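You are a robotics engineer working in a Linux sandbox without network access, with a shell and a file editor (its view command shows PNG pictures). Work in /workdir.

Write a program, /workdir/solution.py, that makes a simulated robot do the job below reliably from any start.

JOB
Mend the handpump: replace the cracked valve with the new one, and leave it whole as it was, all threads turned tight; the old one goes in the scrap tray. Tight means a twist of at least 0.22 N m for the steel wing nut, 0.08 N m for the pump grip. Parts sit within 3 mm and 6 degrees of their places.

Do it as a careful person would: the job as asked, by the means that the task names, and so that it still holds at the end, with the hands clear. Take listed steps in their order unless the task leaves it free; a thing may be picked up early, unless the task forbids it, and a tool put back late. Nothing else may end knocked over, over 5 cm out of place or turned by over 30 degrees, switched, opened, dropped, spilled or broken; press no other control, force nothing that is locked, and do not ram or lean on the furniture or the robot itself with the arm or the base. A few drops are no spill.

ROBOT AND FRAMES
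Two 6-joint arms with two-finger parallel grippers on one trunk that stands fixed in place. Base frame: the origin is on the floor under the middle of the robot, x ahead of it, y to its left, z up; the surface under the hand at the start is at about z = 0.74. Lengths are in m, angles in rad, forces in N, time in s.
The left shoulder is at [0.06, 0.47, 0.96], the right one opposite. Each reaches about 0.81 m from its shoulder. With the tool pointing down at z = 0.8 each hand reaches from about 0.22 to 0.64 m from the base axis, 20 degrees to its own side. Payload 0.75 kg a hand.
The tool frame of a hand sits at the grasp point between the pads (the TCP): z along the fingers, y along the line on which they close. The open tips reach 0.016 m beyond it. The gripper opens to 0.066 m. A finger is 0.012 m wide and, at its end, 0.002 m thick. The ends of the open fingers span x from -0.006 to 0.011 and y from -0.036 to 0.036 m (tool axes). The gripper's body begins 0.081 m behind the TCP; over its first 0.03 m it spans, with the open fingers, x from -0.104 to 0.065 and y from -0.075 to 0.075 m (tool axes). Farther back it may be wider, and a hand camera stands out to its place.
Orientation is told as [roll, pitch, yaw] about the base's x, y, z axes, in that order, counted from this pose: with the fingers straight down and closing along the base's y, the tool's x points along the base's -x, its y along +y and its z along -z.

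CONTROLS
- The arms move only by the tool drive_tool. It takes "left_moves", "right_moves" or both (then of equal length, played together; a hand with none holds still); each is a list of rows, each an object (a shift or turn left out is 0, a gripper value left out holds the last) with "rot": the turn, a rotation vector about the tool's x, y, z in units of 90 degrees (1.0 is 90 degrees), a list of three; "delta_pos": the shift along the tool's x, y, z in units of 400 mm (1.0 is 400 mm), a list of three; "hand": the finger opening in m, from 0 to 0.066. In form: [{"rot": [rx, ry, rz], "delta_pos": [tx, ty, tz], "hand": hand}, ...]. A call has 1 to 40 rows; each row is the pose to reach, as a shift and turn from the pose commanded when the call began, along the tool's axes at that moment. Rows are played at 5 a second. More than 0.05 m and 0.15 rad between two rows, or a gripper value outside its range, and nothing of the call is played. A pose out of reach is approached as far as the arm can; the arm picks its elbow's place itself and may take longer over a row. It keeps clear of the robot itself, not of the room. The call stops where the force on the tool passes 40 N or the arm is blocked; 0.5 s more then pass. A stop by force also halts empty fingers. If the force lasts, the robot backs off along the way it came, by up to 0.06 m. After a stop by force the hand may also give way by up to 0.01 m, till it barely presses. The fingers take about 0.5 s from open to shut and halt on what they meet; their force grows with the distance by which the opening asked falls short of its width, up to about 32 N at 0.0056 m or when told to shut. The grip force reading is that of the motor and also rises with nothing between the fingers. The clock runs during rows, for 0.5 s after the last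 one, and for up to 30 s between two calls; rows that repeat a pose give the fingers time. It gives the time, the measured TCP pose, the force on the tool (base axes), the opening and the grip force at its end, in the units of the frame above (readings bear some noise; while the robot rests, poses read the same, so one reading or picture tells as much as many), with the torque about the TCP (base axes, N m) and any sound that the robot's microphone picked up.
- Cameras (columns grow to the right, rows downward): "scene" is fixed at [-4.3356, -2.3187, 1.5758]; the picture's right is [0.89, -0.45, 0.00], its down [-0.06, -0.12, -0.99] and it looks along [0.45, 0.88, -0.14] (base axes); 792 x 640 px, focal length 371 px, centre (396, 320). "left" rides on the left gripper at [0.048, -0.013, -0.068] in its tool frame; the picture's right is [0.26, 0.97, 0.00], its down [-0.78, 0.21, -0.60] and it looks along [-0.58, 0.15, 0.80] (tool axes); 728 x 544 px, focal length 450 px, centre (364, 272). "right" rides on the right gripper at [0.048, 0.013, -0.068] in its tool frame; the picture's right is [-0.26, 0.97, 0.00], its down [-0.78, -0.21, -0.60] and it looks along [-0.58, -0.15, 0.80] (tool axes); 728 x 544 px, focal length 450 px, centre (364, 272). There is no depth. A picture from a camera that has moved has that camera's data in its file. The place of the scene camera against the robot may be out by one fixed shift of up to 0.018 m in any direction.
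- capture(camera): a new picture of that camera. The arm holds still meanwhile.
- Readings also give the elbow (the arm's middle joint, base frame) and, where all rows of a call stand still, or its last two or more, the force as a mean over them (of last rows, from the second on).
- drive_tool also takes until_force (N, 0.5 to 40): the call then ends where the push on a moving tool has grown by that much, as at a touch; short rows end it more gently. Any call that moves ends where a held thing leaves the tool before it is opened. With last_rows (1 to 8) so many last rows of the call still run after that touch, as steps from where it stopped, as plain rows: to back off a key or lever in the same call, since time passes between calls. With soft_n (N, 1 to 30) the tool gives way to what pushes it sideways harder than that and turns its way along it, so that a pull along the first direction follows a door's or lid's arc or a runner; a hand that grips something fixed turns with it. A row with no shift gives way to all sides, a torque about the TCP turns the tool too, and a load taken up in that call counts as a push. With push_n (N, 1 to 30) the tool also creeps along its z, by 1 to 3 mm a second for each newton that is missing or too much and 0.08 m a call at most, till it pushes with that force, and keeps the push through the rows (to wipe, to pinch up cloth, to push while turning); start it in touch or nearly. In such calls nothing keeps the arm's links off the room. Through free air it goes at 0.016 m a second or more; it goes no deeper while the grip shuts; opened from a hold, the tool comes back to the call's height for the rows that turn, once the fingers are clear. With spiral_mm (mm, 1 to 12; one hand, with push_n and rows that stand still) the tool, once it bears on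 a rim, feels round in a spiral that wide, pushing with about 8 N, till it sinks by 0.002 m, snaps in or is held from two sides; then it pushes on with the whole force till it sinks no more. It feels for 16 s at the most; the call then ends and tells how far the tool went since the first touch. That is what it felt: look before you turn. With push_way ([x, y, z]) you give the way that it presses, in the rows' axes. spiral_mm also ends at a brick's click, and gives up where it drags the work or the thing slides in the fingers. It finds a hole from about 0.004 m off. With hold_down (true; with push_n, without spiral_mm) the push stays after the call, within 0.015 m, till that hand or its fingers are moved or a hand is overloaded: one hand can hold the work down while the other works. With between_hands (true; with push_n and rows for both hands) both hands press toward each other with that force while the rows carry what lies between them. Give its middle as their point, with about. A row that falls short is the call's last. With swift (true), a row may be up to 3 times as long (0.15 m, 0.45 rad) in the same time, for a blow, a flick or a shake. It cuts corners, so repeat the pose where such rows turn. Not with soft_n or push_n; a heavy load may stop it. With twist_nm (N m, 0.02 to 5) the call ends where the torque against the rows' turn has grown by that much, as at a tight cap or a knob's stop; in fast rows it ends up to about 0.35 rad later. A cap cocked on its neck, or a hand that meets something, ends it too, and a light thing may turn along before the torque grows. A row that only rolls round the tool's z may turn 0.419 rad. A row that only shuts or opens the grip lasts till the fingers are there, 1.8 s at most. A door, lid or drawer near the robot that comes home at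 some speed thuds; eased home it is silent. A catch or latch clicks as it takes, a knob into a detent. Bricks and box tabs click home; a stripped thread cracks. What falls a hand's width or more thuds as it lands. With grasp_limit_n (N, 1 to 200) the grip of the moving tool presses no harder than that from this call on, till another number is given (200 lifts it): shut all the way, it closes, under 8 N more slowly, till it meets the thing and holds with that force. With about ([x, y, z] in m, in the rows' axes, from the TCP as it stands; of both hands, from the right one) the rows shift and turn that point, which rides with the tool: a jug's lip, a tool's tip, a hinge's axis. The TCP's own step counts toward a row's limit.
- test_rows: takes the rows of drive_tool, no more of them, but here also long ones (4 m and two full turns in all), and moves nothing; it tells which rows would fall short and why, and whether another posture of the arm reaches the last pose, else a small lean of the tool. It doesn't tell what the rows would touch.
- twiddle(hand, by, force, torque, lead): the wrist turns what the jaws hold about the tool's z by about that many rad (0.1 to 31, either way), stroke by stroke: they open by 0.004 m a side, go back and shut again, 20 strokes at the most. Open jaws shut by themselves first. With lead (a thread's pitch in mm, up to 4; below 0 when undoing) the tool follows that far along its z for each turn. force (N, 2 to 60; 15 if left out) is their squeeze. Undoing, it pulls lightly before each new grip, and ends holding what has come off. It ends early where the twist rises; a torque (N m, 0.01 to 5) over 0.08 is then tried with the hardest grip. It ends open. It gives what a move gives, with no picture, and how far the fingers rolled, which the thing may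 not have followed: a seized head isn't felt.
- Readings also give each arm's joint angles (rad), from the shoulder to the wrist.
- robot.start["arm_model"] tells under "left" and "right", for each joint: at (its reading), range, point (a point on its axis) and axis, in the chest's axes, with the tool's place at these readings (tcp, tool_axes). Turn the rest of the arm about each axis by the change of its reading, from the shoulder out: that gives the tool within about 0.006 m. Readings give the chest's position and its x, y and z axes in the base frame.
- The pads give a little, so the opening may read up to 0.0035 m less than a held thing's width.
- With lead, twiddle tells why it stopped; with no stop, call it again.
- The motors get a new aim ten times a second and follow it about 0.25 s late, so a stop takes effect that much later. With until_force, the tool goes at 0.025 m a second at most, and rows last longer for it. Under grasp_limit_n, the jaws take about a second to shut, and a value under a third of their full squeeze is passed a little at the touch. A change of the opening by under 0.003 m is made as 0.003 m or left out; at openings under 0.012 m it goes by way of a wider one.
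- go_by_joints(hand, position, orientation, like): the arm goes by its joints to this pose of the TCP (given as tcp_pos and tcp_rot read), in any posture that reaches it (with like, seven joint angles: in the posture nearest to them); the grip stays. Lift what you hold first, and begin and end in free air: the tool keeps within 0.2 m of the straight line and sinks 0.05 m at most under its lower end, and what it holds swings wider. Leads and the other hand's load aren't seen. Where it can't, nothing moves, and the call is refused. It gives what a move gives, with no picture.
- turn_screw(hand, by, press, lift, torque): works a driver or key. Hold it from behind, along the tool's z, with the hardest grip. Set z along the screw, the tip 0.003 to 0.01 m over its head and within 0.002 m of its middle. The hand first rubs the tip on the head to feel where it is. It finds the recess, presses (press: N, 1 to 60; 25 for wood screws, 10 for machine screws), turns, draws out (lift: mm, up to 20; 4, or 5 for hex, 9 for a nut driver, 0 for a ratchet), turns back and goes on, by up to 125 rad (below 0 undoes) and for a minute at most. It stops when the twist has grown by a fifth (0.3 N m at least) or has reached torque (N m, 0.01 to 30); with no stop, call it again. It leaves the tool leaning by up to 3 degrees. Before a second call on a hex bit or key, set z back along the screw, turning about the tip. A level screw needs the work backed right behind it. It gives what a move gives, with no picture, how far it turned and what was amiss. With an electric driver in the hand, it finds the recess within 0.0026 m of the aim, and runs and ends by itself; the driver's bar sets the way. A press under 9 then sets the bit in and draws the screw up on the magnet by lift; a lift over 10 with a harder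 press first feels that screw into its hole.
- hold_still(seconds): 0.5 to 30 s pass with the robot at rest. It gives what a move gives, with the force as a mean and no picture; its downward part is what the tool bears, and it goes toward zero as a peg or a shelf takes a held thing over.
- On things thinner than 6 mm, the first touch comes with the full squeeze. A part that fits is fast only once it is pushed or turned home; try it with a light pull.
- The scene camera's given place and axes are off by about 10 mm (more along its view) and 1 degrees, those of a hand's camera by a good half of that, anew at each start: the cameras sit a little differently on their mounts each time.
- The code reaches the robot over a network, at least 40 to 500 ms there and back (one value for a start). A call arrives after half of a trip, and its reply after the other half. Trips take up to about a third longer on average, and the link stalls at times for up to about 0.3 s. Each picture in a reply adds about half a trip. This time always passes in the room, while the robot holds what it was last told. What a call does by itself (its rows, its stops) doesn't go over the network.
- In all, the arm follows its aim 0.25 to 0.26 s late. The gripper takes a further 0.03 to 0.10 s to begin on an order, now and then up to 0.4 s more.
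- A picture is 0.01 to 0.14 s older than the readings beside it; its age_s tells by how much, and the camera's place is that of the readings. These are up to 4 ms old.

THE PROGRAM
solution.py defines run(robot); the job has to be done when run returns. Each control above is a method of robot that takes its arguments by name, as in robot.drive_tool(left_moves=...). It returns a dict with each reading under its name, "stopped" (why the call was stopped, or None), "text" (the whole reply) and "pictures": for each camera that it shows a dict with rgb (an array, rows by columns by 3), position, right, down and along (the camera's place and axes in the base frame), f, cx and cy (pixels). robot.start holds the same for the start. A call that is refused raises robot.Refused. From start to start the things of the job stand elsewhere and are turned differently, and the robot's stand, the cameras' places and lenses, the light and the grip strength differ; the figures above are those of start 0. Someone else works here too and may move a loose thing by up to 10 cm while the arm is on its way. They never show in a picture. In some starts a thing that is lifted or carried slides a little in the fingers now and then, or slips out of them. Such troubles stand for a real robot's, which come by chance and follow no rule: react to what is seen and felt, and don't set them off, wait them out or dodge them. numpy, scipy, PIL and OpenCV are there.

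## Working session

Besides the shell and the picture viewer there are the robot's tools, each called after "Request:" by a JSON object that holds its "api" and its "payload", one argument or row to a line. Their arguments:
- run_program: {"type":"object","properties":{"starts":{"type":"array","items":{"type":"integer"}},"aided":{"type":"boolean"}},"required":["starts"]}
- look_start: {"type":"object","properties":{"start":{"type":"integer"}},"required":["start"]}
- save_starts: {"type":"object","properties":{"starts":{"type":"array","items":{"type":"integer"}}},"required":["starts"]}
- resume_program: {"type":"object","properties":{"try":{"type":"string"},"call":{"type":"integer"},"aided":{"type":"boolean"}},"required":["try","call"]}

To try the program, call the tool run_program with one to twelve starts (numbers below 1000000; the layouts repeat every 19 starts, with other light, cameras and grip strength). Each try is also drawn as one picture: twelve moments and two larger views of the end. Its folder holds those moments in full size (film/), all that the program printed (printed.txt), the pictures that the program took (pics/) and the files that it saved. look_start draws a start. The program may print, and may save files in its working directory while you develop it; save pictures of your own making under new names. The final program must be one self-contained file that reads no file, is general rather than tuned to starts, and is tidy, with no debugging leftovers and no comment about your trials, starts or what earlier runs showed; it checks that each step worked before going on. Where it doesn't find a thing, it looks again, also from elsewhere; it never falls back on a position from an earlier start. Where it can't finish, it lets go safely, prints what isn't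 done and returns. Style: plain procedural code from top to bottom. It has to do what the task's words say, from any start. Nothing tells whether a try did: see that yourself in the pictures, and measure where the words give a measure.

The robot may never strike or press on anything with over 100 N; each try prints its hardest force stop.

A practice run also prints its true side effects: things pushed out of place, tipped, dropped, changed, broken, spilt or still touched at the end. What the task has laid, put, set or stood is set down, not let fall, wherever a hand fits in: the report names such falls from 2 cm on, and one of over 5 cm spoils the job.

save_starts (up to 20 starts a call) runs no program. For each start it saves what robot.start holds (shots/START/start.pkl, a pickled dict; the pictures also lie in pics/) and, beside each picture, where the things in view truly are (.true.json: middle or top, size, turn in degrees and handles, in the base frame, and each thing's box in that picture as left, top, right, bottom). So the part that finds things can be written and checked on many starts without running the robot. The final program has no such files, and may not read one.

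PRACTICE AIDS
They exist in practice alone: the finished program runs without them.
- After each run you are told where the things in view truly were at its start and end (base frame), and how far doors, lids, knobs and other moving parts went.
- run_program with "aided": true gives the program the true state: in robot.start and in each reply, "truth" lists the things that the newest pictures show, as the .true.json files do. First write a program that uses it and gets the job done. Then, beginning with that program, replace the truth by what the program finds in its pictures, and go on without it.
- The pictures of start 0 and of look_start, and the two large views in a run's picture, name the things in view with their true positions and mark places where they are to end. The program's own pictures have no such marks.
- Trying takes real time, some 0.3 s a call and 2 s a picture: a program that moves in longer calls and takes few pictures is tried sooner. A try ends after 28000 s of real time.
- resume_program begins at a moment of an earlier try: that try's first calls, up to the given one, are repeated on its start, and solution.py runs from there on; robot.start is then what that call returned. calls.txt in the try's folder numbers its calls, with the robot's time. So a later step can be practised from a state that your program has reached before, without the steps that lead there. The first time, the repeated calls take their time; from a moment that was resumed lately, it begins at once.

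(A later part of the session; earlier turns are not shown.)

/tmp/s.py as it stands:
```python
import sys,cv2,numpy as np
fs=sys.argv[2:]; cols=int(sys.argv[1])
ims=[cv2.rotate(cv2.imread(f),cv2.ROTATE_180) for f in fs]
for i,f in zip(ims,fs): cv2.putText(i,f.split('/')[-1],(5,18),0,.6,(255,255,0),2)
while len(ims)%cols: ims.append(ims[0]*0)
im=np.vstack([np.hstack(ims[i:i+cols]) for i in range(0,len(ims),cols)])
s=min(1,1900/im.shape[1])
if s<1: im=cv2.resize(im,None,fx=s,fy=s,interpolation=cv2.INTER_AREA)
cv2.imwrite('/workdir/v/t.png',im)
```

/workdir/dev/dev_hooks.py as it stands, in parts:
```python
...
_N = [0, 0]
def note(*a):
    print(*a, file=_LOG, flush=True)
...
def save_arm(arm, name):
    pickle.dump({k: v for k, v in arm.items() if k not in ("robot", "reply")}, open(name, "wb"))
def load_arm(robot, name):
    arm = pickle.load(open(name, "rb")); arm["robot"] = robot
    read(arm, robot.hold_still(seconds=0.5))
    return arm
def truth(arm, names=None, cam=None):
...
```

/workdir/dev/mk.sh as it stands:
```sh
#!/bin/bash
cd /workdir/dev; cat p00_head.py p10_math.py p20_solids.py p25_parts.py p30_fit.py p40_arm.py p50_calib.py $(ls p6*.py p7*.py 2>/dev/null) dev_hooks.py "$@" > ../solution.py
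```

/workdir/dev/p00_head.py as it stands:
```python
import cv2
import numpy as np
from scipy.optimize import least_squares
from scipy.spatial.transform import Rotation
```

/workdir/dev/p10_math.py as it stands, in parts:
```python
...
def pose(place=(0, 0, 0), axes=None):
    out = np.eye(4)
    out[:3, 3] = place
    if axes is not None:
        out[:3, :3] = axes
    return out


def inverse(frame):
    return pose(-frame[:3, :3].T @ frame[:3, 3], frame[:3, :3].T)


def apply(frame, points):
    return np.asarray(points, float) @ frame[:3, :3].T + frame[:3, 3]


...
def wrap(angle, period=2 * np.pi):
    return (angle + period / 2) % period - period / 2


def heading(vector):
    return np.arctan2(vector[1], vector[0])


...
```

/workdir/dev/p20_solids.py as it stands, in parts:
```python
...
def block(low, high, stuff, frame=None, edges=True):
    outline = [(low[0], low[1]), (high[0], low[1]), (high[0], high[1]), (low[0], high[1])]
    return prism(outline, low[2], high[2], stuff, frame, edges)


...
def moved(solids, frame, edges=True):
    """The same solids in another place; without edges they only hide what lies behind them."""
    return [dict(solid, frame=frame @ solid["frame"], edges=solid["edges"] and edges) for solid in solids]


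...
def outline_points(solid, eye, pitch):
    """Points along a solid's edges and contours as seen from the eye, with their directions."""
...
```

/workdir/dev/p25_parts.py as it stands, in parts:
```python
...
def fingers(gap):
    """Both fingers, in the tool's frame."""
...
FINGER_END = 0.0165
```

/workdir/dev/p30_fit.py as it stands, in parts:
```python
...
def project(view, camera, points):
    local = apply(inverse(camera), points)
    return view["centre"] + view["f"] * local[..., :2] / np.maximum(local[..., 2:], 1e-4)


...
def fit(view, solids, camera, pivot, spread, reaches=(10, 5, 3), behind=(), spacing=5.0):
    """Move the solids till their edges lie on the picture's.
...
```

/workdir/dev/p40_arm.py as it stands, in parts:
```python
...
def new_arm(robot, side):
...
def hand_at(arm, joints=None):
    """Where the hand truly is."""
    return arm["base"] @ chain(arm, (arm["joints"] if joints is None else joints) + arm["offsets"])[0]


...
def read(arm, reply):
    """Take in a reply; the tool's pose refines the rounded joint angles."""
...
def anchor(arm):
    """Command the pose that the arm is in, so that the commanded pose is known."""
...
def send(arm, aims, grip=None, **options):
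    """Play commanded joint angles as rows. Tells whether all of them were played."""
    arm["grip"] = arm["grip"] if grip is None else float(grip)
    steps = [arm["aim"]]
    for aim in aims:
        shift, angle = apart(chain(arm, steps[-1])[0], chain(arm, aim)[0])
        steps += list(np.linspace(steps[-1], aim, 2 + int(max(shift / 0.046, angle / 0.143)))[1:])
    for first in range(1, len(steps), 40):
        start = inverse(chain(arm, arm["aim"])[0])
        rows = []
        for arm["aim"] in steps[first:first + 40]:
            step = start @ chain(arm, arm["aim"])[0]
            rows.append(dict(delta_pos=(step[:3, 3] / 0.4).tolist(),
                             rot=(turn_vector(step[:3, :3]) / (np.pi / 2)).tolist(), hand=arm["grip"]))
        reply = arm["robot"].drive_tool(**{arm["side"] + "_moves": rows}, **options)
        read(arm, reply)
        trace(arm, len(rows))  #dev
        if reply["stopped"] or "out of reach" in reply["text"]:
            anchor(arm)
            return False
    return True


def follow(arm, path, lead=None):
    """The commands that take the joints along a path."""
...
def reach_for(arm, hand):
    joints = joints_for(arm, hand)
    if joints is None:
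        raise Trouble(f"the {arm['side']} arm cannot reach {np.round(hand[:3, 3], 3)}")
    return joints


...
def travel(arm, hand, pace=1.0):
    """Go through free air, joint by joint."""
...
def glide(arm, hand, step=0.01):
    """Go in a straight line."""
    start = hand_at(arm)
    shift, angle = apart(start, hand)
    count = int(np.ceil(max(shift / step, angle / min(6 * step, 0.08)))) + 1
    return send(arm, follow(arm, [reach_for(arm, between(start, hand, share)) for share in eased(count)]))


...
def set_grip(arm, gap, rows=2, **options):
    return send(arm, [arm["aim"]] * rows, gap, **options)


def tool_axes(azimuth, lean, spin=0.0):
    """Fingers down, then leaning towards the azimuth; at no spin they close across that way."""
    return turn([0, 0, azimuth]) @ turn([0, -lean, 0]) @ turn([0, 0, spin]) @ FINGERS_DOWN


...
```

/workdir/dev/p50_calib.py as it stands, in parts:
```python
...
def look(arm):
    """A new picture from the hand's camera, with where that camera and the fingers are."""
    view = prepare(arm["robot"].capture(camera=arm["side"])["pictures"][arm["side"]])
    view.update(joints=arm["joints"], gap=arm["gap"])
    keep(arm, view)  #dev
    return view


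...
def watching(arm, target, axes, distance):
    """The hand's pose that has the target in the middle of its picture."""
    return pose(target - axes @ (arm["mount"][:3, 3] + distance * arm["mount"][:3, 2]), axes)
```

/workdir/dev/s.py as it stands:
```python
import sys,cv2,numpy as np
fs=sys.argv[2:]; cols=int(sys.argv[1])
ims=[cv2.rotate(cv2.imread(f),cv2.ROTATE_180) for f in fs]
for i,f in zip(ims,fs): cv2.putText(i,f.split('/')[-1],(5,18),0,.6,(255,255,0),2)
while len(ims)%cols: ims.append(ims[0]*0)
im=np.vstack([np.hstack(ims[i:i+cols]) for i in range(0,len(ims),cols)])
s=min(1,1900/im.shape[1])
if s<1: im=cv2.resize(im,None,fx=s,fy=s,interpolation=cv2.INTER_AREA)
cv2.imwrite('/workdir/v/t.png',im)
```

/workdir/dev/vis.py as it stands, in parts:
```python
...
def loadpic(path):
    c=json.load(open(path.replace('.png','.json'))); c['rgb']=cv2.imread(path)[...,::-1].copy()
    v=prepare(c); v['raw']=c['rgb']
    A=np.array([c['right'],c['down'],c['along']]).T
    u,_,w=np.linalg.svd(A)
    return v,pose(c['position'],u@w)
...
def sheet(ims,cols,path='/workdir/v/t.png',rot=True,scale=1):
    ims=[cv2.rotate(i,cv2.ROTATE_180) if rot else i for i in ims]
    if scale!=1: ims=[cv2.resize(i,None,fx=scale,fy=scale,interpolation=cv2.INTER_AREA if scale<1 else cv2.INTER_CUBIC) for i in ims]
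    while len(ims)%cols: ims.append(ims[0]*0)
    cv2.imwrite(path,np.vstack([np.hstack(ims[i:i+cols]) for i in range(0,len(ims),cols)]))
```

```bash
cd /workdir/runs/; cd $(ls -d 0* | tail -1); pwd; cut -c1-250 log.txt; cd pics; python /workdir/dev/s.py 4 $(ls *left.png | tail -12)
```

```text
/workdir/runs/013_start4
   . l t=131.9 n=1 p=[  2.04  59.25 232.12] gap=0.0 F=[-0.5 -0.5 -1. ] T=[ 0.01 -0.07  0.01] lag=[ 0.03 -1.03 -0.58 -0.05 -0.23 -0.02]  
   . l t=136.2 n=18 p=[ 16.    78.46 221.75] gap=0.0 F=[-4.2  0.9 -0.4] T=[ 0.   -0.03 -0.03] lag=[-0.34 -0.49 -0.84  0.    0.    0.59]  
   . l t=137.9 n=5 p=[ 15.55  79.71 192.2 ] gap=0.0 F=[ 0.8 -0.9  2.1] T=[0.   0.09 0.01] lag=[-0.26 -0.27 -0.18 -0.2  -0.07  0.17]  
   . l t=143.4 n=24 p=[  7.11  57.35 195.14] gap=0.0 F=[-3.8 -5.6  3.1] T=[-0.07 -0.1   0.03] lag=[-2.74 -1.55 -0.1  -1.06 -1.21 -0.43]  
picture 1 (truth)
      TRUTH steel wing nut [0.49, 0.36, 0.918] yaw -6.0 tilt 0 [0.907, 0.929] [0.042, 0.018, 0.022]
turns 1.9999999999999991 z 176.79999999999973 tip r 9.492943028554302 a -45.41829889567472 z 178.89087935002456
   . l t=145.2 n=12 p=[  5.07  61.25 195.75] gap=0.0 F=[-0.3  0.6 -4.7] T=[ 0.02 -0.16  0.03] lag=[-2.46  2.38 -6.39 -0.88  6.61 -0.82] stopped in row 5 (left hand): the force on the tool passed its limit at 41 N (the readings are from after the stop
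picture 2 (truth)
      TRUTH steel wing nut [0.49, 0.36, 0.918] yaw 22.0 tilt 0 [0.907, 0.929] [0.042, 0.018, 0.022]
turns 2.9999999999999982 z 178.04999999999959 tip r 6.9037085522937005 a -26.335710057839773 z 179.48030840854244
   . l t=149.4 n=12 p=[ 14.93  67.23 197.29] gap=0.0 F=[ 4.7 -4.4  1.6] T=[-0.03  0.02  0.09] lag=[-1.54 -1.79  0.22 -0.53 -0.07 -0.33]  ['stops so far: 1, the hardest at 41 N']
picture 3 (truth)
      TRUTH steel wing nut [0.49, 0.36, 0.919] yaw -126.0 tilt 0 [0.908, 0.93] [0.042, 0.018, 0.022]
turns 3.9999999999999973 z 179.29999999999947 tip r 15.272328084534555 a 12.07382846686986 z 181.01716905677725
   . l t=151.6 n=6 p=[-12.61  59.02 197.09] gap=0.0 F=[-4.5  4.4  1.8] T=[-0.04  0.01 -0.01] lag=[ 1.63 -0.21 -1.09  0.28  0.25  0.43]  ['stops so far: 1, the hardest at 41 N']
picture 4 (truth)
      TRUTH steel wing nut [0.49, 0.36, 0.919] yaw 65.0 tilt 0 [0.909, 0.93] [0.042, 0.018, 0.022]
turns 4.4999999999999964 z 179.9249999999994 tip r 13.306811510326067 a -159.2748352782889 z 180.74259942374567
   . l t=153.8 n=6 p=[ 15.18  68.82 199.68] gap=0.0 F=[ 4.7 -3.6  0.3] T=[ 0.16 -0.03  0.08] lag=[-1.33 -1.72  0.33 -0.54 -0.27 -0.27]  ['stops so far: 1, the hardest at 41 N']
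picture 5 (truth)
      TRUTH steel wing nut [0.49, 0.36, 0.92] yaw -122.0 tilt 0 [0.909, 0.931] [0.042, 0.018, 0.022]
turns 4.9999999999999964 z 180.54999999999933 tip r 15.919870197572614 a 17.463235002060976 z 183.4022592127938
   . l t=156.0 n=6 p=[-16.52  48.63 198.04] gap=0.0 F=[-3.9  0.9 -1.2] T=[-0.05 -0.01 -0.04] lag=[ 0.3  -0.06 -1.38 -0.04  0.35  0.19]  ['stops so far: 1, the hardest at 41 N']
picture 6 (truth)
      TRUTH steel wing nut [0.49, 0.36, 0.92] yaw 58.0 tilt 0 [0.909, 0.931] [0.042, 0.018, 0.022]
turns 5.499999999999999 z 181.17499999999924 tip r 22.38489302225355 a -137.32820636586283 z 181.71006637623694
   . l t=158.1 n=6 p=[ 16.42  78.07 199.23] gap=0.0 F=[ 4.6 -1.1  0.1] T=[-0.02  0.04  0.09] lag=[-0.37 -1.92  0.31 -0.02 -0.39 -0.48]  ['stops so far: 1, the hardest at 41 N']
picture 7 (truth)
      TRUTH steel wing nut [0.49, 0.36, 0.92] yaw -126.0 tilt 0 [0.909, 0.931] [0.042, 0.018, 0.022]
turns 6.000000000000003 z 181.7999999999992 tip r 21.706770180090725 a 40.812606848684034 z 182.91457625688543
   . l t=160.3 n=6 p=[-16.8   48.71 198.56] gap=0.0 F=[-4.4  1.1 -0.6] T=[-0.05 -0.06 -0.05] lag=[ 0.31 -0.16 -1.38 -0.05  0.27  0.6 ]  ['stops so far: 1, the hardest at 41 N']
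picture 8 (truth)
      TRUTH steel wing nut [0.49, 0.36, 0.92] yaw 55.0 tilt 0 [0.909, 0.931] [0.042, 0.018, 0.022]
turns 6.500000000000005 z 182.4249999999991 tip r 22.586011200898604 a -138.08332740020614 z 182.2241060984688
   . l t=162.5 n=6 p=[ 15.61  78.5  199.57] gap=0.0 F=[ 4.6 -1.2 -0.4] T=[-0.02  0.04 -0.01] lag=[-0.33 -1.62 -0.34 -0.05  0.24 -0.26]  ['stops so far: 1, the hardest at 41 N']
picture 9 (truth)
      TRUTH steel wing nut [0.49, 0.36, 0.92] yaw -124.0 tilt 0 [0.909, 0.931] [0.042, 0.018, 0.022]
turns 7.000000000000008 z 183.04999999999905 tip r 21.423559601659587 a 42.928801479178105 z 183.26230395249883
   . l t=164.7 n=6 p=[-17.92  48.76 200.77] gap=0.0 F=[-3.8  1.5 -0.2] T=[ 0.04 -0.05 -0.07] lag=[ 0.31  0.16 -1.66 -0.13  0.33  0.56]  ['stops so far: 1, the hardest at 41 N']
picture 10 (truth)
      TRUTH steel wing nut [0.49, 0.36, 0.92] yaw 47.0 tilt 0 [0.909, 0.931] [0.042, 0.018, 0.022]
turns 7.500000000000011 z 183.674999999999 tip r 23.39654326128244 a -139.9228017596664 z 184.4445471769083
   . l t=166.7 n=5 p=[-15.94  48.6  231.43] gap=0.0 F=[ 0.9  0.1 -1.6] T=[ 0.06 -0.07 -0.02] lag=[ 0.3  -1.39 -1.28 -0.    0.36  0.12]  ['stops so far: 1, the hardest at 41 N']
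   . l t=168.0 n=1 p=[-15.9   48.32 232.11] gap=50.5 F=[ 1.6  0.3 -1.3] T=[-0.01  0.02 -0.05] lag=[ 0.22 -1.32 -1.25  0.1   0.34 -0.02]  ['stops so far: 1, the hardest at 41 N']
picture 11 (truth)
      TRUTH steel wing nut [0.49, 0.36, 0.92] yaw 48.0 tilt 0 [0.909, 0.931] [0.042, 0.018, 0.022]
```

View /workdir/v/t.png

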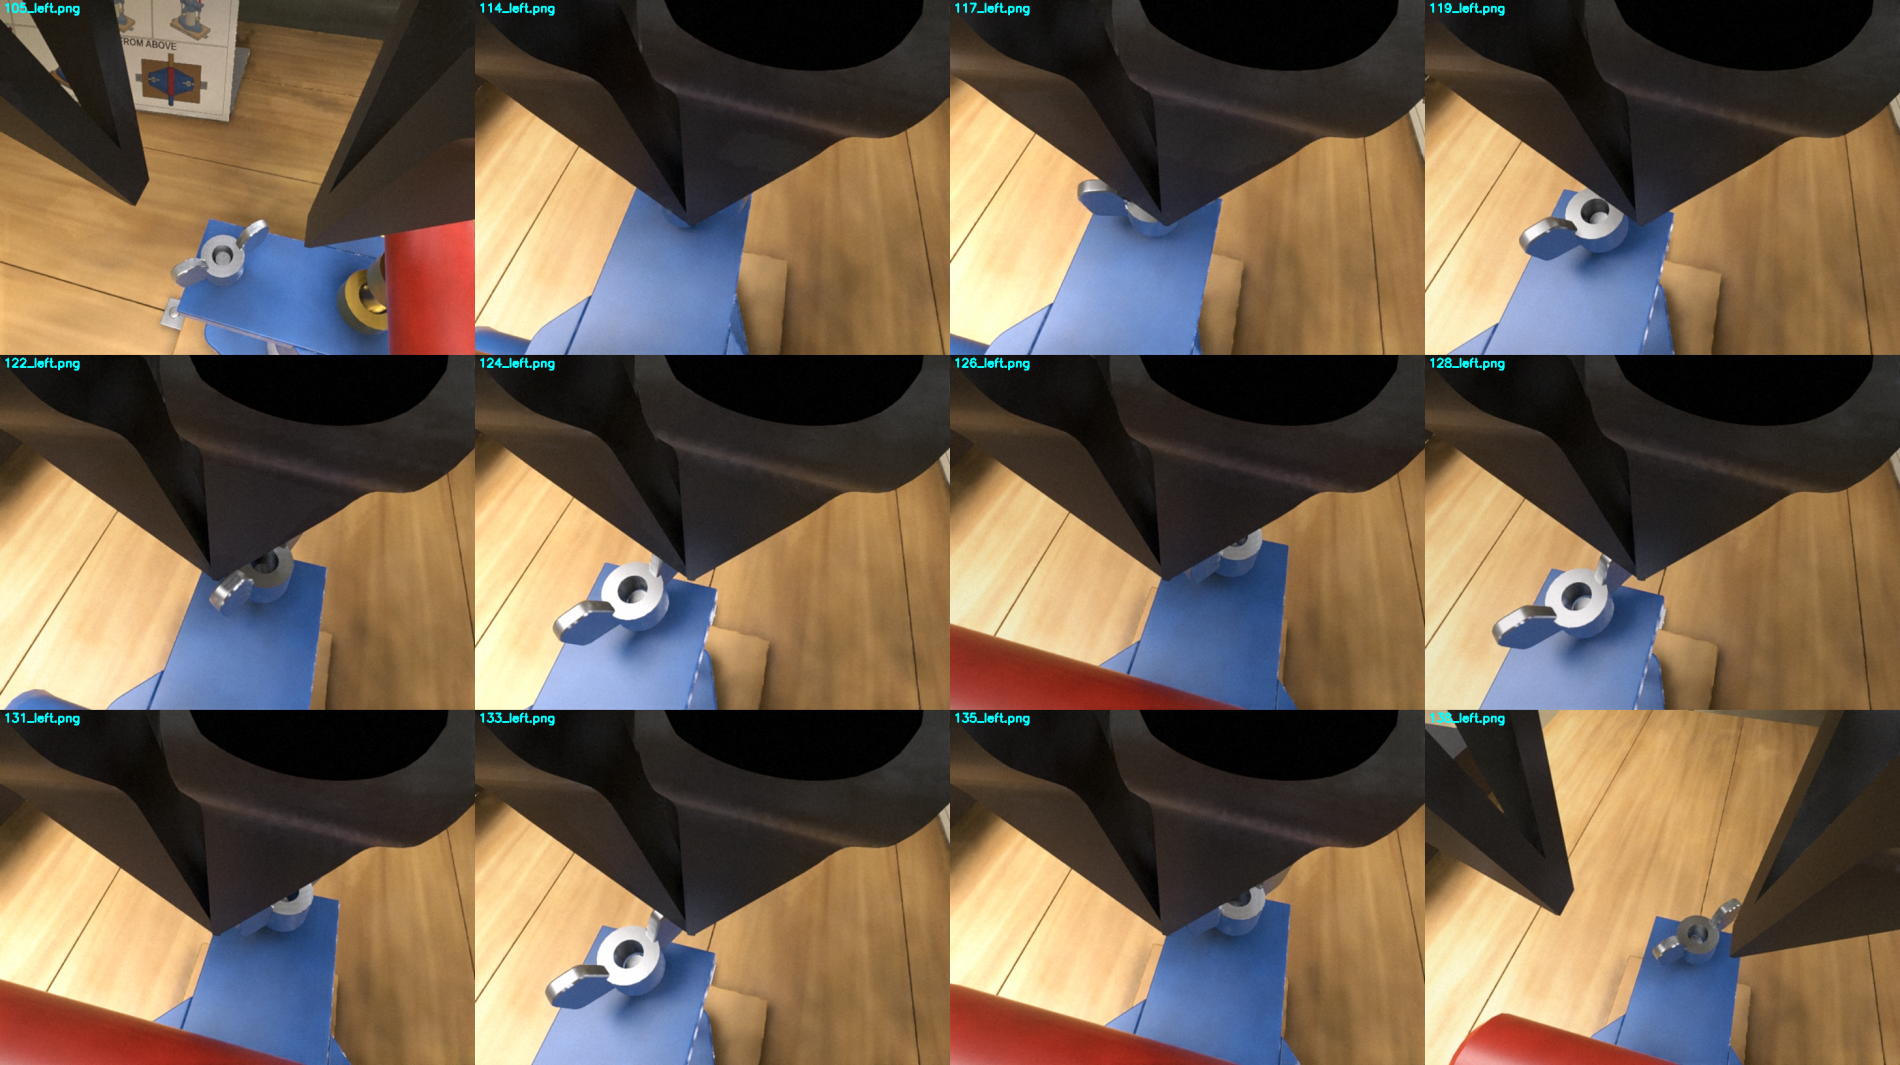

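```bash
cd /workdir/dev; python - <<'E'
import pickle
d=pickle.load(open('/workdir/shots/4/start.pkl','rb'))
for j in d['arm_model']['left']['joints'] if isinstance(d['arm_model']['left'],dict) and 'joints' in d['arm_model']['left'] else [d['arm_model']['left']]: print(j)
E
cat > x2.py <<'E'
def run(robot):
    L=new_arm(robot,'left'); R=new_arm(robot,'right')
    travel(R,pose([.28,-.3,1.1],tool_axes(0,0)),1.5)
    travel(L,pose([.33,.16,1.0],tool_axes(0,0)),1.5)
    set_grip(L,.04)
    travel(R,watching(R,np.array([.33,.16,1.07]),tool_axes(np.pi/2,.95),.28),1.5)
    for sp in (0,np.pi/2,np.pi*.75,-np.pi/2):
        travel(L,pose([.33,.16,1.0],tool_axes(0,0,sp)),2)
        look(R); save_arm(L,f'L{_N[0]}.pkl')
    travel(L,pose([.33,.16,1.03],tool_axes(-np.pi/2,1.4)),2)
    look(R); save_arm(L,f'L{_N[0]}.pkl')
E
./mk.sh x2.py
```

```text
{'at': [0.23073, -0.1775, 0.0, 1.50133, -0.00122, 1.83591, 0.22986], 'range': [[-3.05433, 3.05433], [-1.81514, 1.22173], [0.0, 0.0], [0.03491, 3.10669], [-3.05433, 3.05433], [-1.8326, 2.19911], [-3.05433, 3.05433]], 'point': [[0.06, 0.47, -0.048], [0.06, 0.47, 0.0], [0.06, 0.47, 0.0], [0.0655, 0.4687, 0.3058], [0.2543, 0.4243, 0.3547], [0.3487, 0.4022, 0.3791], [0.3469, 0.4027, 0.2744]], 'axis': [[0.0, 0.0, -1.0], [0.2287, 0.9735, 0.0], [0.0, 0.0, 0.0], [0.2287, 0.9735, 0.0], [-0.944, 0.2218, -0.2444], [0.2284, 0.9736, 0.0012], [0.0174, -0.0053, 0.9998]], 'slides': [False, False, False, False, False, False, False], 'tcp': [0.3453, 0.4032, 0.1794], 'tool_axes': [[-0.9999, -0.0002, 0.0166], [-0.0001, 1.0, 0.0053], [-0.0166, 0.0053, -0.9998]]}
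```

Request:
{"api": "run_program", "payload": {
  "starts": [4],
  "aided": true
}}

```text
start 4: the program crashed; ended at 18 s after 10 calls; force stops 0; side effects: none; picture: runs/014_start4/film.png
truly, at the start (base frame, m): new valve middle [0.296, 0.049, 0.751], turned 68.0 degrees; pump barrel middle [0.49, 0.3, 0.82], turned -90.0 degrees; spout head middle [0.467, 0.3, 0.875], turned -90.0 degrees; pump cover middle [0.49, 0.3, 0.903], turned -90.0 degrees; steel wing nut middle [0.49, 0.36, 0.913], turned -90.0 degrees; steel wing nut middle [0.49, 0.24, 0.913], turned -90.0 degrees; pump grip middle [0.49, 0.3, 0.948], turned -90.0 degrees
truly, at the end (base frame, m): new valve middle [0.296, 0.049, 0.751], turned 68.0 degrees; pump barrel middle [0.49, 0.3, 0.82], turned -90.0 degrees; pump plunger middle [0.49, 0.3, 0.875], turned -90.0 degrees; spout head middle [0.467, 0.3, 0.875], turned -90.0 degrees; pump cover middle [0.49, 0.3, 0.903], turned -90.0 degrees; steel wing nut middle [0.49, 0.36, 0.913], turned -90.0 degrees; steel wing nut middle [0.49, 0.24, 0.913], turned -90.0 degrees; pump grip middle [0.49, 0.3, 0.948], turned -90.0 degrees; scrap tray middle [0.534, 0.034, 0.755], turned 171.0 degrees
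Traceback (most recent call last):
  File "solution.py", line 717, in run
    travel(L,pose([.33,.16,1.0],tool_axes(0,0,sp)),2)
    ~~~~~~^^^^^^^^^^^^^^^^^^^^^^^^^^^^^^^^^^^^^^^^^^^
  File "solution.py", line 524, in travel
    start, end = arm["joints"], reach_for(arm, hand)
                                ~~~~~~~~~^^^^^^^^^^^
  File "solution.py", line 513, in reach_for
    raise Trouble(f"the {arm['side']} arm cannot reach {np.round(hand[:3, 3], 3)}")
<run_path>.Trouble: the left arm cannot reach [0.33 0.16 1.  ]
```

```bash
cd /workdir/runs/; cd $(ls -d 0* | tail -1); pwd; cut -c1-250 log.txt; cd pics; python /workdir/dev/s.py 3 $(ls *right.png | tail -5)
```

```text
/workdir/runs/014_start4
   . r t=3.9 n=7 p=[ 279.82 -301.   1100.17] gap=66.0 F=[0.5 0.3 1.4] T=[-0.01  0.04  0.03] lag=[ 0.31 -0.01 -0.28  0.01 -0.17  0.05]  
   . l t=6.6 n=10 p=[328.29 162.14 997.1 ] gap=66.0 F=[-1.9  1.7 -0.5] T=[ 0.04  0.02 -0.07] lag=[ 0.45 -0.37 -0.78 -0.1  -0.17  0.48]  
   . l t=7.9 n=2 p=[328.44 161.78 996.84] gap=40.0 F=[-1.9  2.6 -1.5] T=[-0.06 -0.03 -0.06] lag=[ 0.43 -0.46 -0.71 -0.1  -0.17  0.44]  
   . r t=12.8 n=21 p=[ 299.72  -34.91 1067.22] gap=66.0 F=[-0.7 -0.1  0.2] T=[ 0.01  0.01 -0.03] lag=[ 0.23 -0.44 -0.24  0.81 -0.33 -0.8 ]  
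   . l t=13.9 n=2 p=[ 330.51  160.23 1000.11] gap=40.0 F=[ 0.7 -0.4 -1.5] T=[ 0.    0.03 -0.04] lag=[ 0.37 -1.64 -0.82 -0.15 -0.24  0.28]  
picture 1 right t=12.8
   . l t=18.1 n=16 p=[ 329.52  160.51 1001.1 ] gap=40.0 F=[ 2.3 -2.   0.8] T=[-0.03  0.   -0.07] lag=[ 0.29 -1.17 -0.53 -0.16  0.18  0.6 ]  
picture 2 right t=12.8
```

View /workdir/v/t.png

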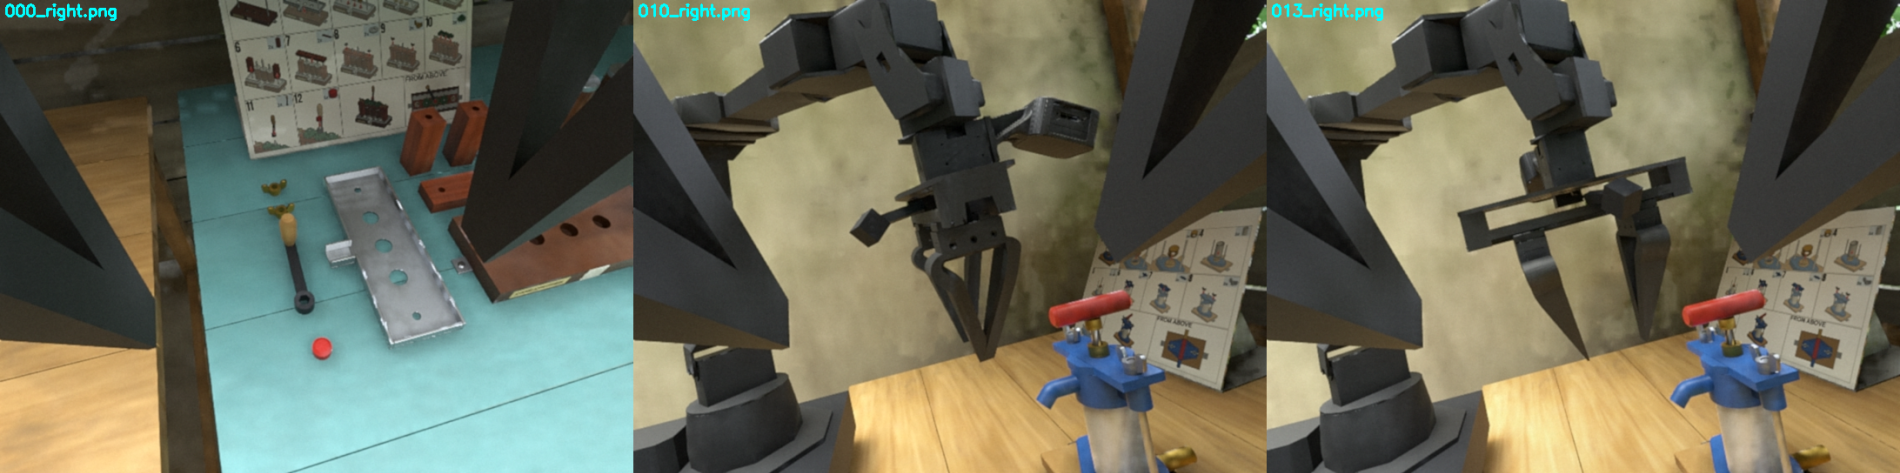

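```bash
cd /workdir/dev; cat > body0.py <<'E'
from vis import *
import pickle,glob
run='/workdir/runs/014_start4/'
BODY=[((-0.022,-0.075,-0.104),(0.022,0.075,-0.081)),((-0.104,-0.022,-0.125),(-0.055,0.022,-0.085)),((0.04,-0.026,-0.085),(0.065,-0.002,-0.064)),((-0.025,-0.02,-0.2),(0.025,0.02,-0.1))]
ims=[]
for n,f in ((1,'010_right.png'),(2,'013_right.png')):
    v,cam=loadpic(run+'pics/'+f)
    L=pickle.load(open(run+f'L{n}.pkl','rb'))
    H=hand_at(L)
    sol=moved(fingers(.04),H)
    # manual registration by the fingertips
    tips=apply(H,[(.003,-.021,FINGER_END),(.003,.021,FINGER_END)])
    print(project(v,cam,tips))
    m,share,count,_=fit(v,sol,cam,cam[:3,3],[.1]*3+[.003]*3,reaches=(50,30,16,8,4,3))
    print(share,count)
    cam=inverse(m)@cam
    S=2.2
    im=cv2.resize(v['raw'][...,::-1],None,fx=S,fy=S,interpolation=cv2.INTER_CUBIC)
    im=(255*(im/255.)**.6).astype(np.uint8)
    for s in moved([block(a,b,'black') for a,b in BODY]+fingers(.04),H):
        p,_=outline_points(s,cam[:3,3],.0015)
        for q in project(v,cam,p): cv2.circle(im,tuple(int(x) for x in q*S),1,(0,255,0),-1)
    ims.append(im[250:1100,350:1250])
sheet(ims,2)
E
python body0.py
```

```text
[[332.8794 131.2336]
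 [346.7423 148.801 ]]
0.6274509803921569 32
[[304.0192 151.6716]
 [369.0075 134.3381]]
0.7567567567567568 56
```

View /workdir/v/t.png

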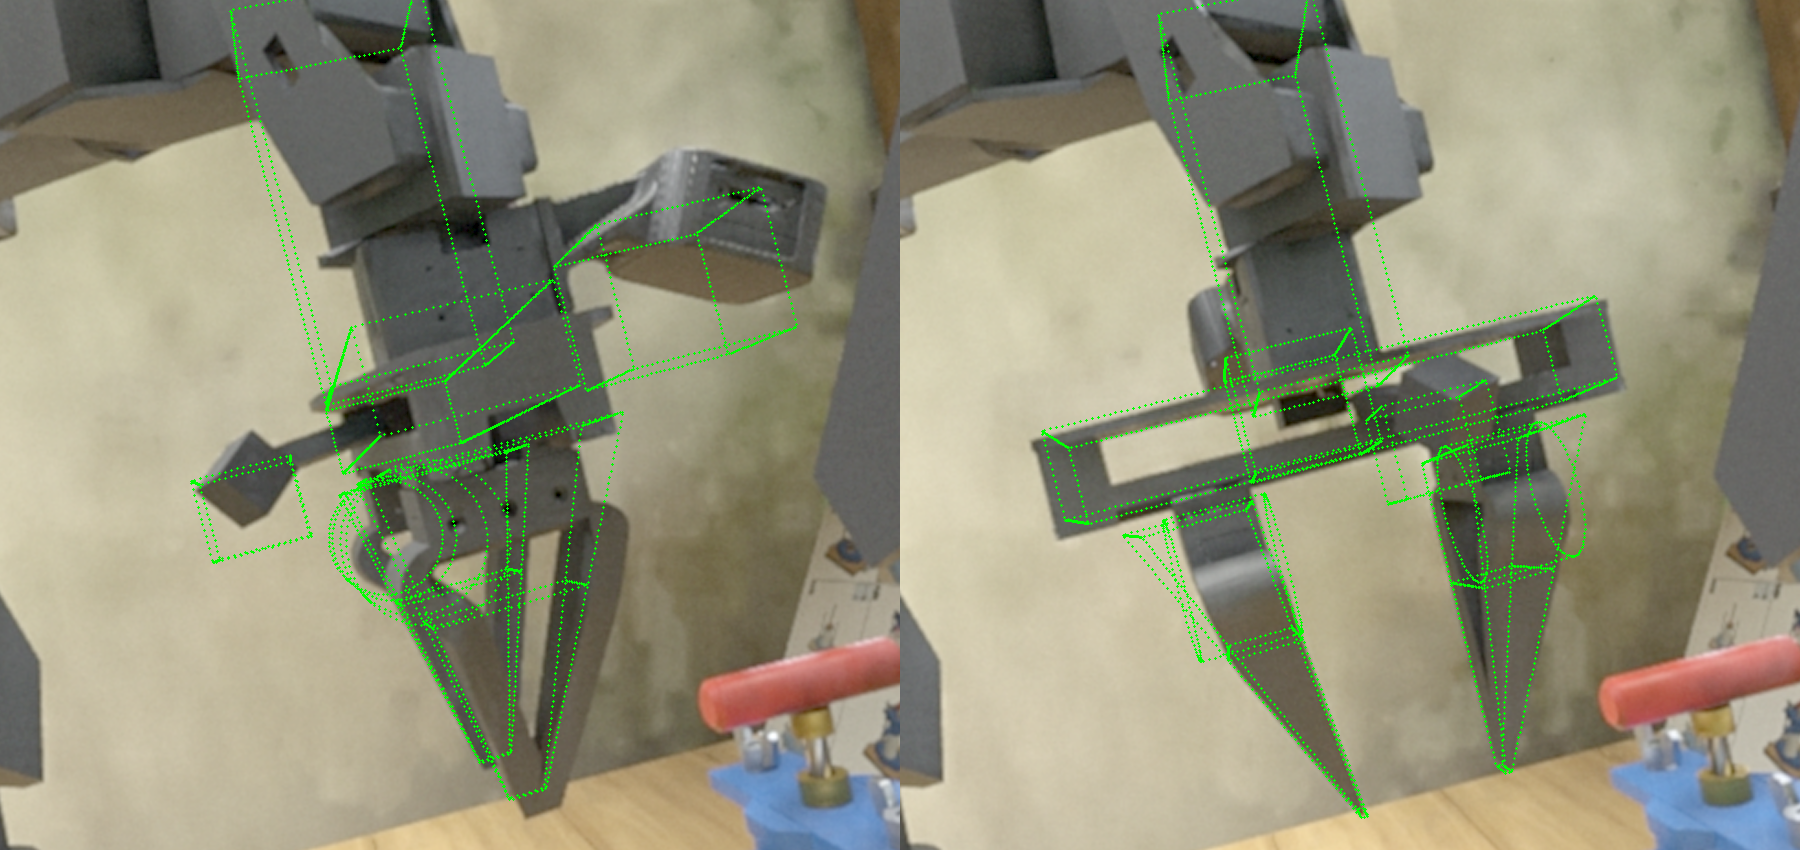

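```bash
cd /workdir/dev; tail -1 ../runs/013_start4/calls.txt; python - <<'E'
s=open('p40_arm.py').read()
s=s.replace('''        steps += list(np.linspace(steps[-1], aim, 2 + int(max(shift / 0.046, angle / 0.143)))[1:])''','''        longest = 0.415 if np.array_equal(aim[:5], steps[-1][:5]) else 0.143
        steps += list(np.linspace(steps[-1], aim, 2 + int(max(shift / 0.046, angle / longest)))[1:])''')
open('p40_arm.py','w').write(s)
E
cat > x2.py <<'E'
TIP=np.array([.003,0,FINGER_END])
def at_tip(place,axes): return pose(np.asarray(place)-axes@TIP,axes)
def fork_joints(arm,y,z,az,lean):
    axes=tool_axes(az,lean)
    return reach_for(arm,pose(np.array([0,y,z])-axes@[0,0,FINGER_END-.008],axes))
def with_roll(q,roll): return np.r_[q[:5],roll]
def run(robot):
    L=load_arm(robot,'/workdir/runs/013_start4/L.pkl'); anchor(L)
    set_grip(L,.026,1)
    # take off the left nut
    ax=tool_axes(np.radians(48),0)
    travel(L,at_tip([0,.06,.2],ax),1.5)
    glide(L,at_tip([0,.06,.169+.004],ax),.008)
    set_grip(L,0)
    truth(L,['nut'])
    glide(L,at_tip([0,.06,.2],ax),.005)
    truth(L,['nut'])
    glide(L,at_tip([-.1,.1,.2],ax),.02)
    ax=tool_axes(0,0)
    travel(L,at_tip([-.13,.1,.03],ax),1.5)
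    truth(L,['nut'])
    glide(L,at_tip([-.13,.1,.003],ax),.005)
    set_grip(L,.026)
    glide(L,at_tip([-.13,.1,.05],ax),.02)
    truth(L,['nut'])
    glide(L,at_tip([-.12,.05,.26],ax),.03)
    az,lean=-.25,.245
    y=-.06; under=.162; wings=np.pi/2
    travel(L,hand_at(L,fork_joints(L,y,.25,az,lean)),1.5)
    q=fork_joints(L,y,under+.016,az,lean)
    h0=heading(hand_at(L,q)[:3,0])
    # joint 6 grows with a counter-clockwise turn for the left arm
    start=q[5]+wrap(wings+np.radians(20)-h0,np.pi)
    start-=np.pi*np.round((start+1.8-q[5])/np.pi)
    note('q',q,'start',start)
    send(L,follow(L,[with_roll(L['joints'],start)]))
    glide(L,hand_at(L,with_roll(fork_joints(L,y,under+.04,az,lean),start)))
    for k in range(13):
        low=fork_joints(L,y,under+.016,az,lean); high=fork_joints(L,y,under+.016+.019,az,lean)
        end=start+np.radians(210)
        path=[with_roll(low,start)]*2+[with_roll(low,a) for a in np.linspace(start,end,10 if k else 20)[1:]]
        send(L,follow(L,path))
        if k in (0,1,5,11,12): truth(L,['nut','grip'])
        under=min(under+.000625,.1692)
        path=[with_roll(high,end-.12)]+[with_roll(high,a) for a in np.linspace(end-.12,start,10)[1:]]
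        send(L,follow(L,path))
    truth(L,['nut','grip'])
    save_arm(L,'L.pkl')
E
./mk.sh x2.py
```

```text
112 168.2 s capture
```

Request:
{"api": "resume_program", "payload": {
  "try": "013_start4",
  "call": 112,
  "aided": true
}}

```text
start 4: the program ran to its end; ended at 281 s after 52 calls; force stops 1, the hardest at 41 N; side effects: none; picture: runs/015_start4/film.png
truly, at the start (base frame, m): new valve middle [0.296, 0.049, 0.751], turned 68.0 degrees; pump barrel middle [0.49, 0.3, 0.82], turned -90.0 degrees; spout head middle [0.467, 0.3, 0.875], turned -90.0 degrees; pump cover middle [0.49, 0.3, 0.903], turned -90.0 degrees; steel wing nut middle [0.49, 0.36, 0.913], turned -90.0 degrees; steel wing nut middle [0.49, 0.24, 0.913], turned -90.0 degrees; pump grip middle [0.49, 0.3, 0.948], turned -90.0 degrees
truly, at the end (base frame, m): new valve middle [0.296, 0.049, 0.751], turned 68.0 degrees; pump barrel middle [0.49, 0.3, 0.82], turned -90.0 degrees; spout head middle [0.467, 0.3, 0.875], turned -90.0 degrees; pump cover middle [0.49, 0.3, 0.903], turned -90.0 degrees; steel wing nut middle [0.359, 0.399, 0.751], turned 0.0 degrees; steel wing nut middle [0.49, 0.24, 0.92], turned 99.0 degrees; pump grip middle [0.49, 0.3, 0.948], turned -90.0 degrees; scrap tray middle [0.534, 0.034, 0.755], turned 171.0 degrees; crusher crank middle [0.539, -0.512, 0.773], turned -2.0 degrees
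```

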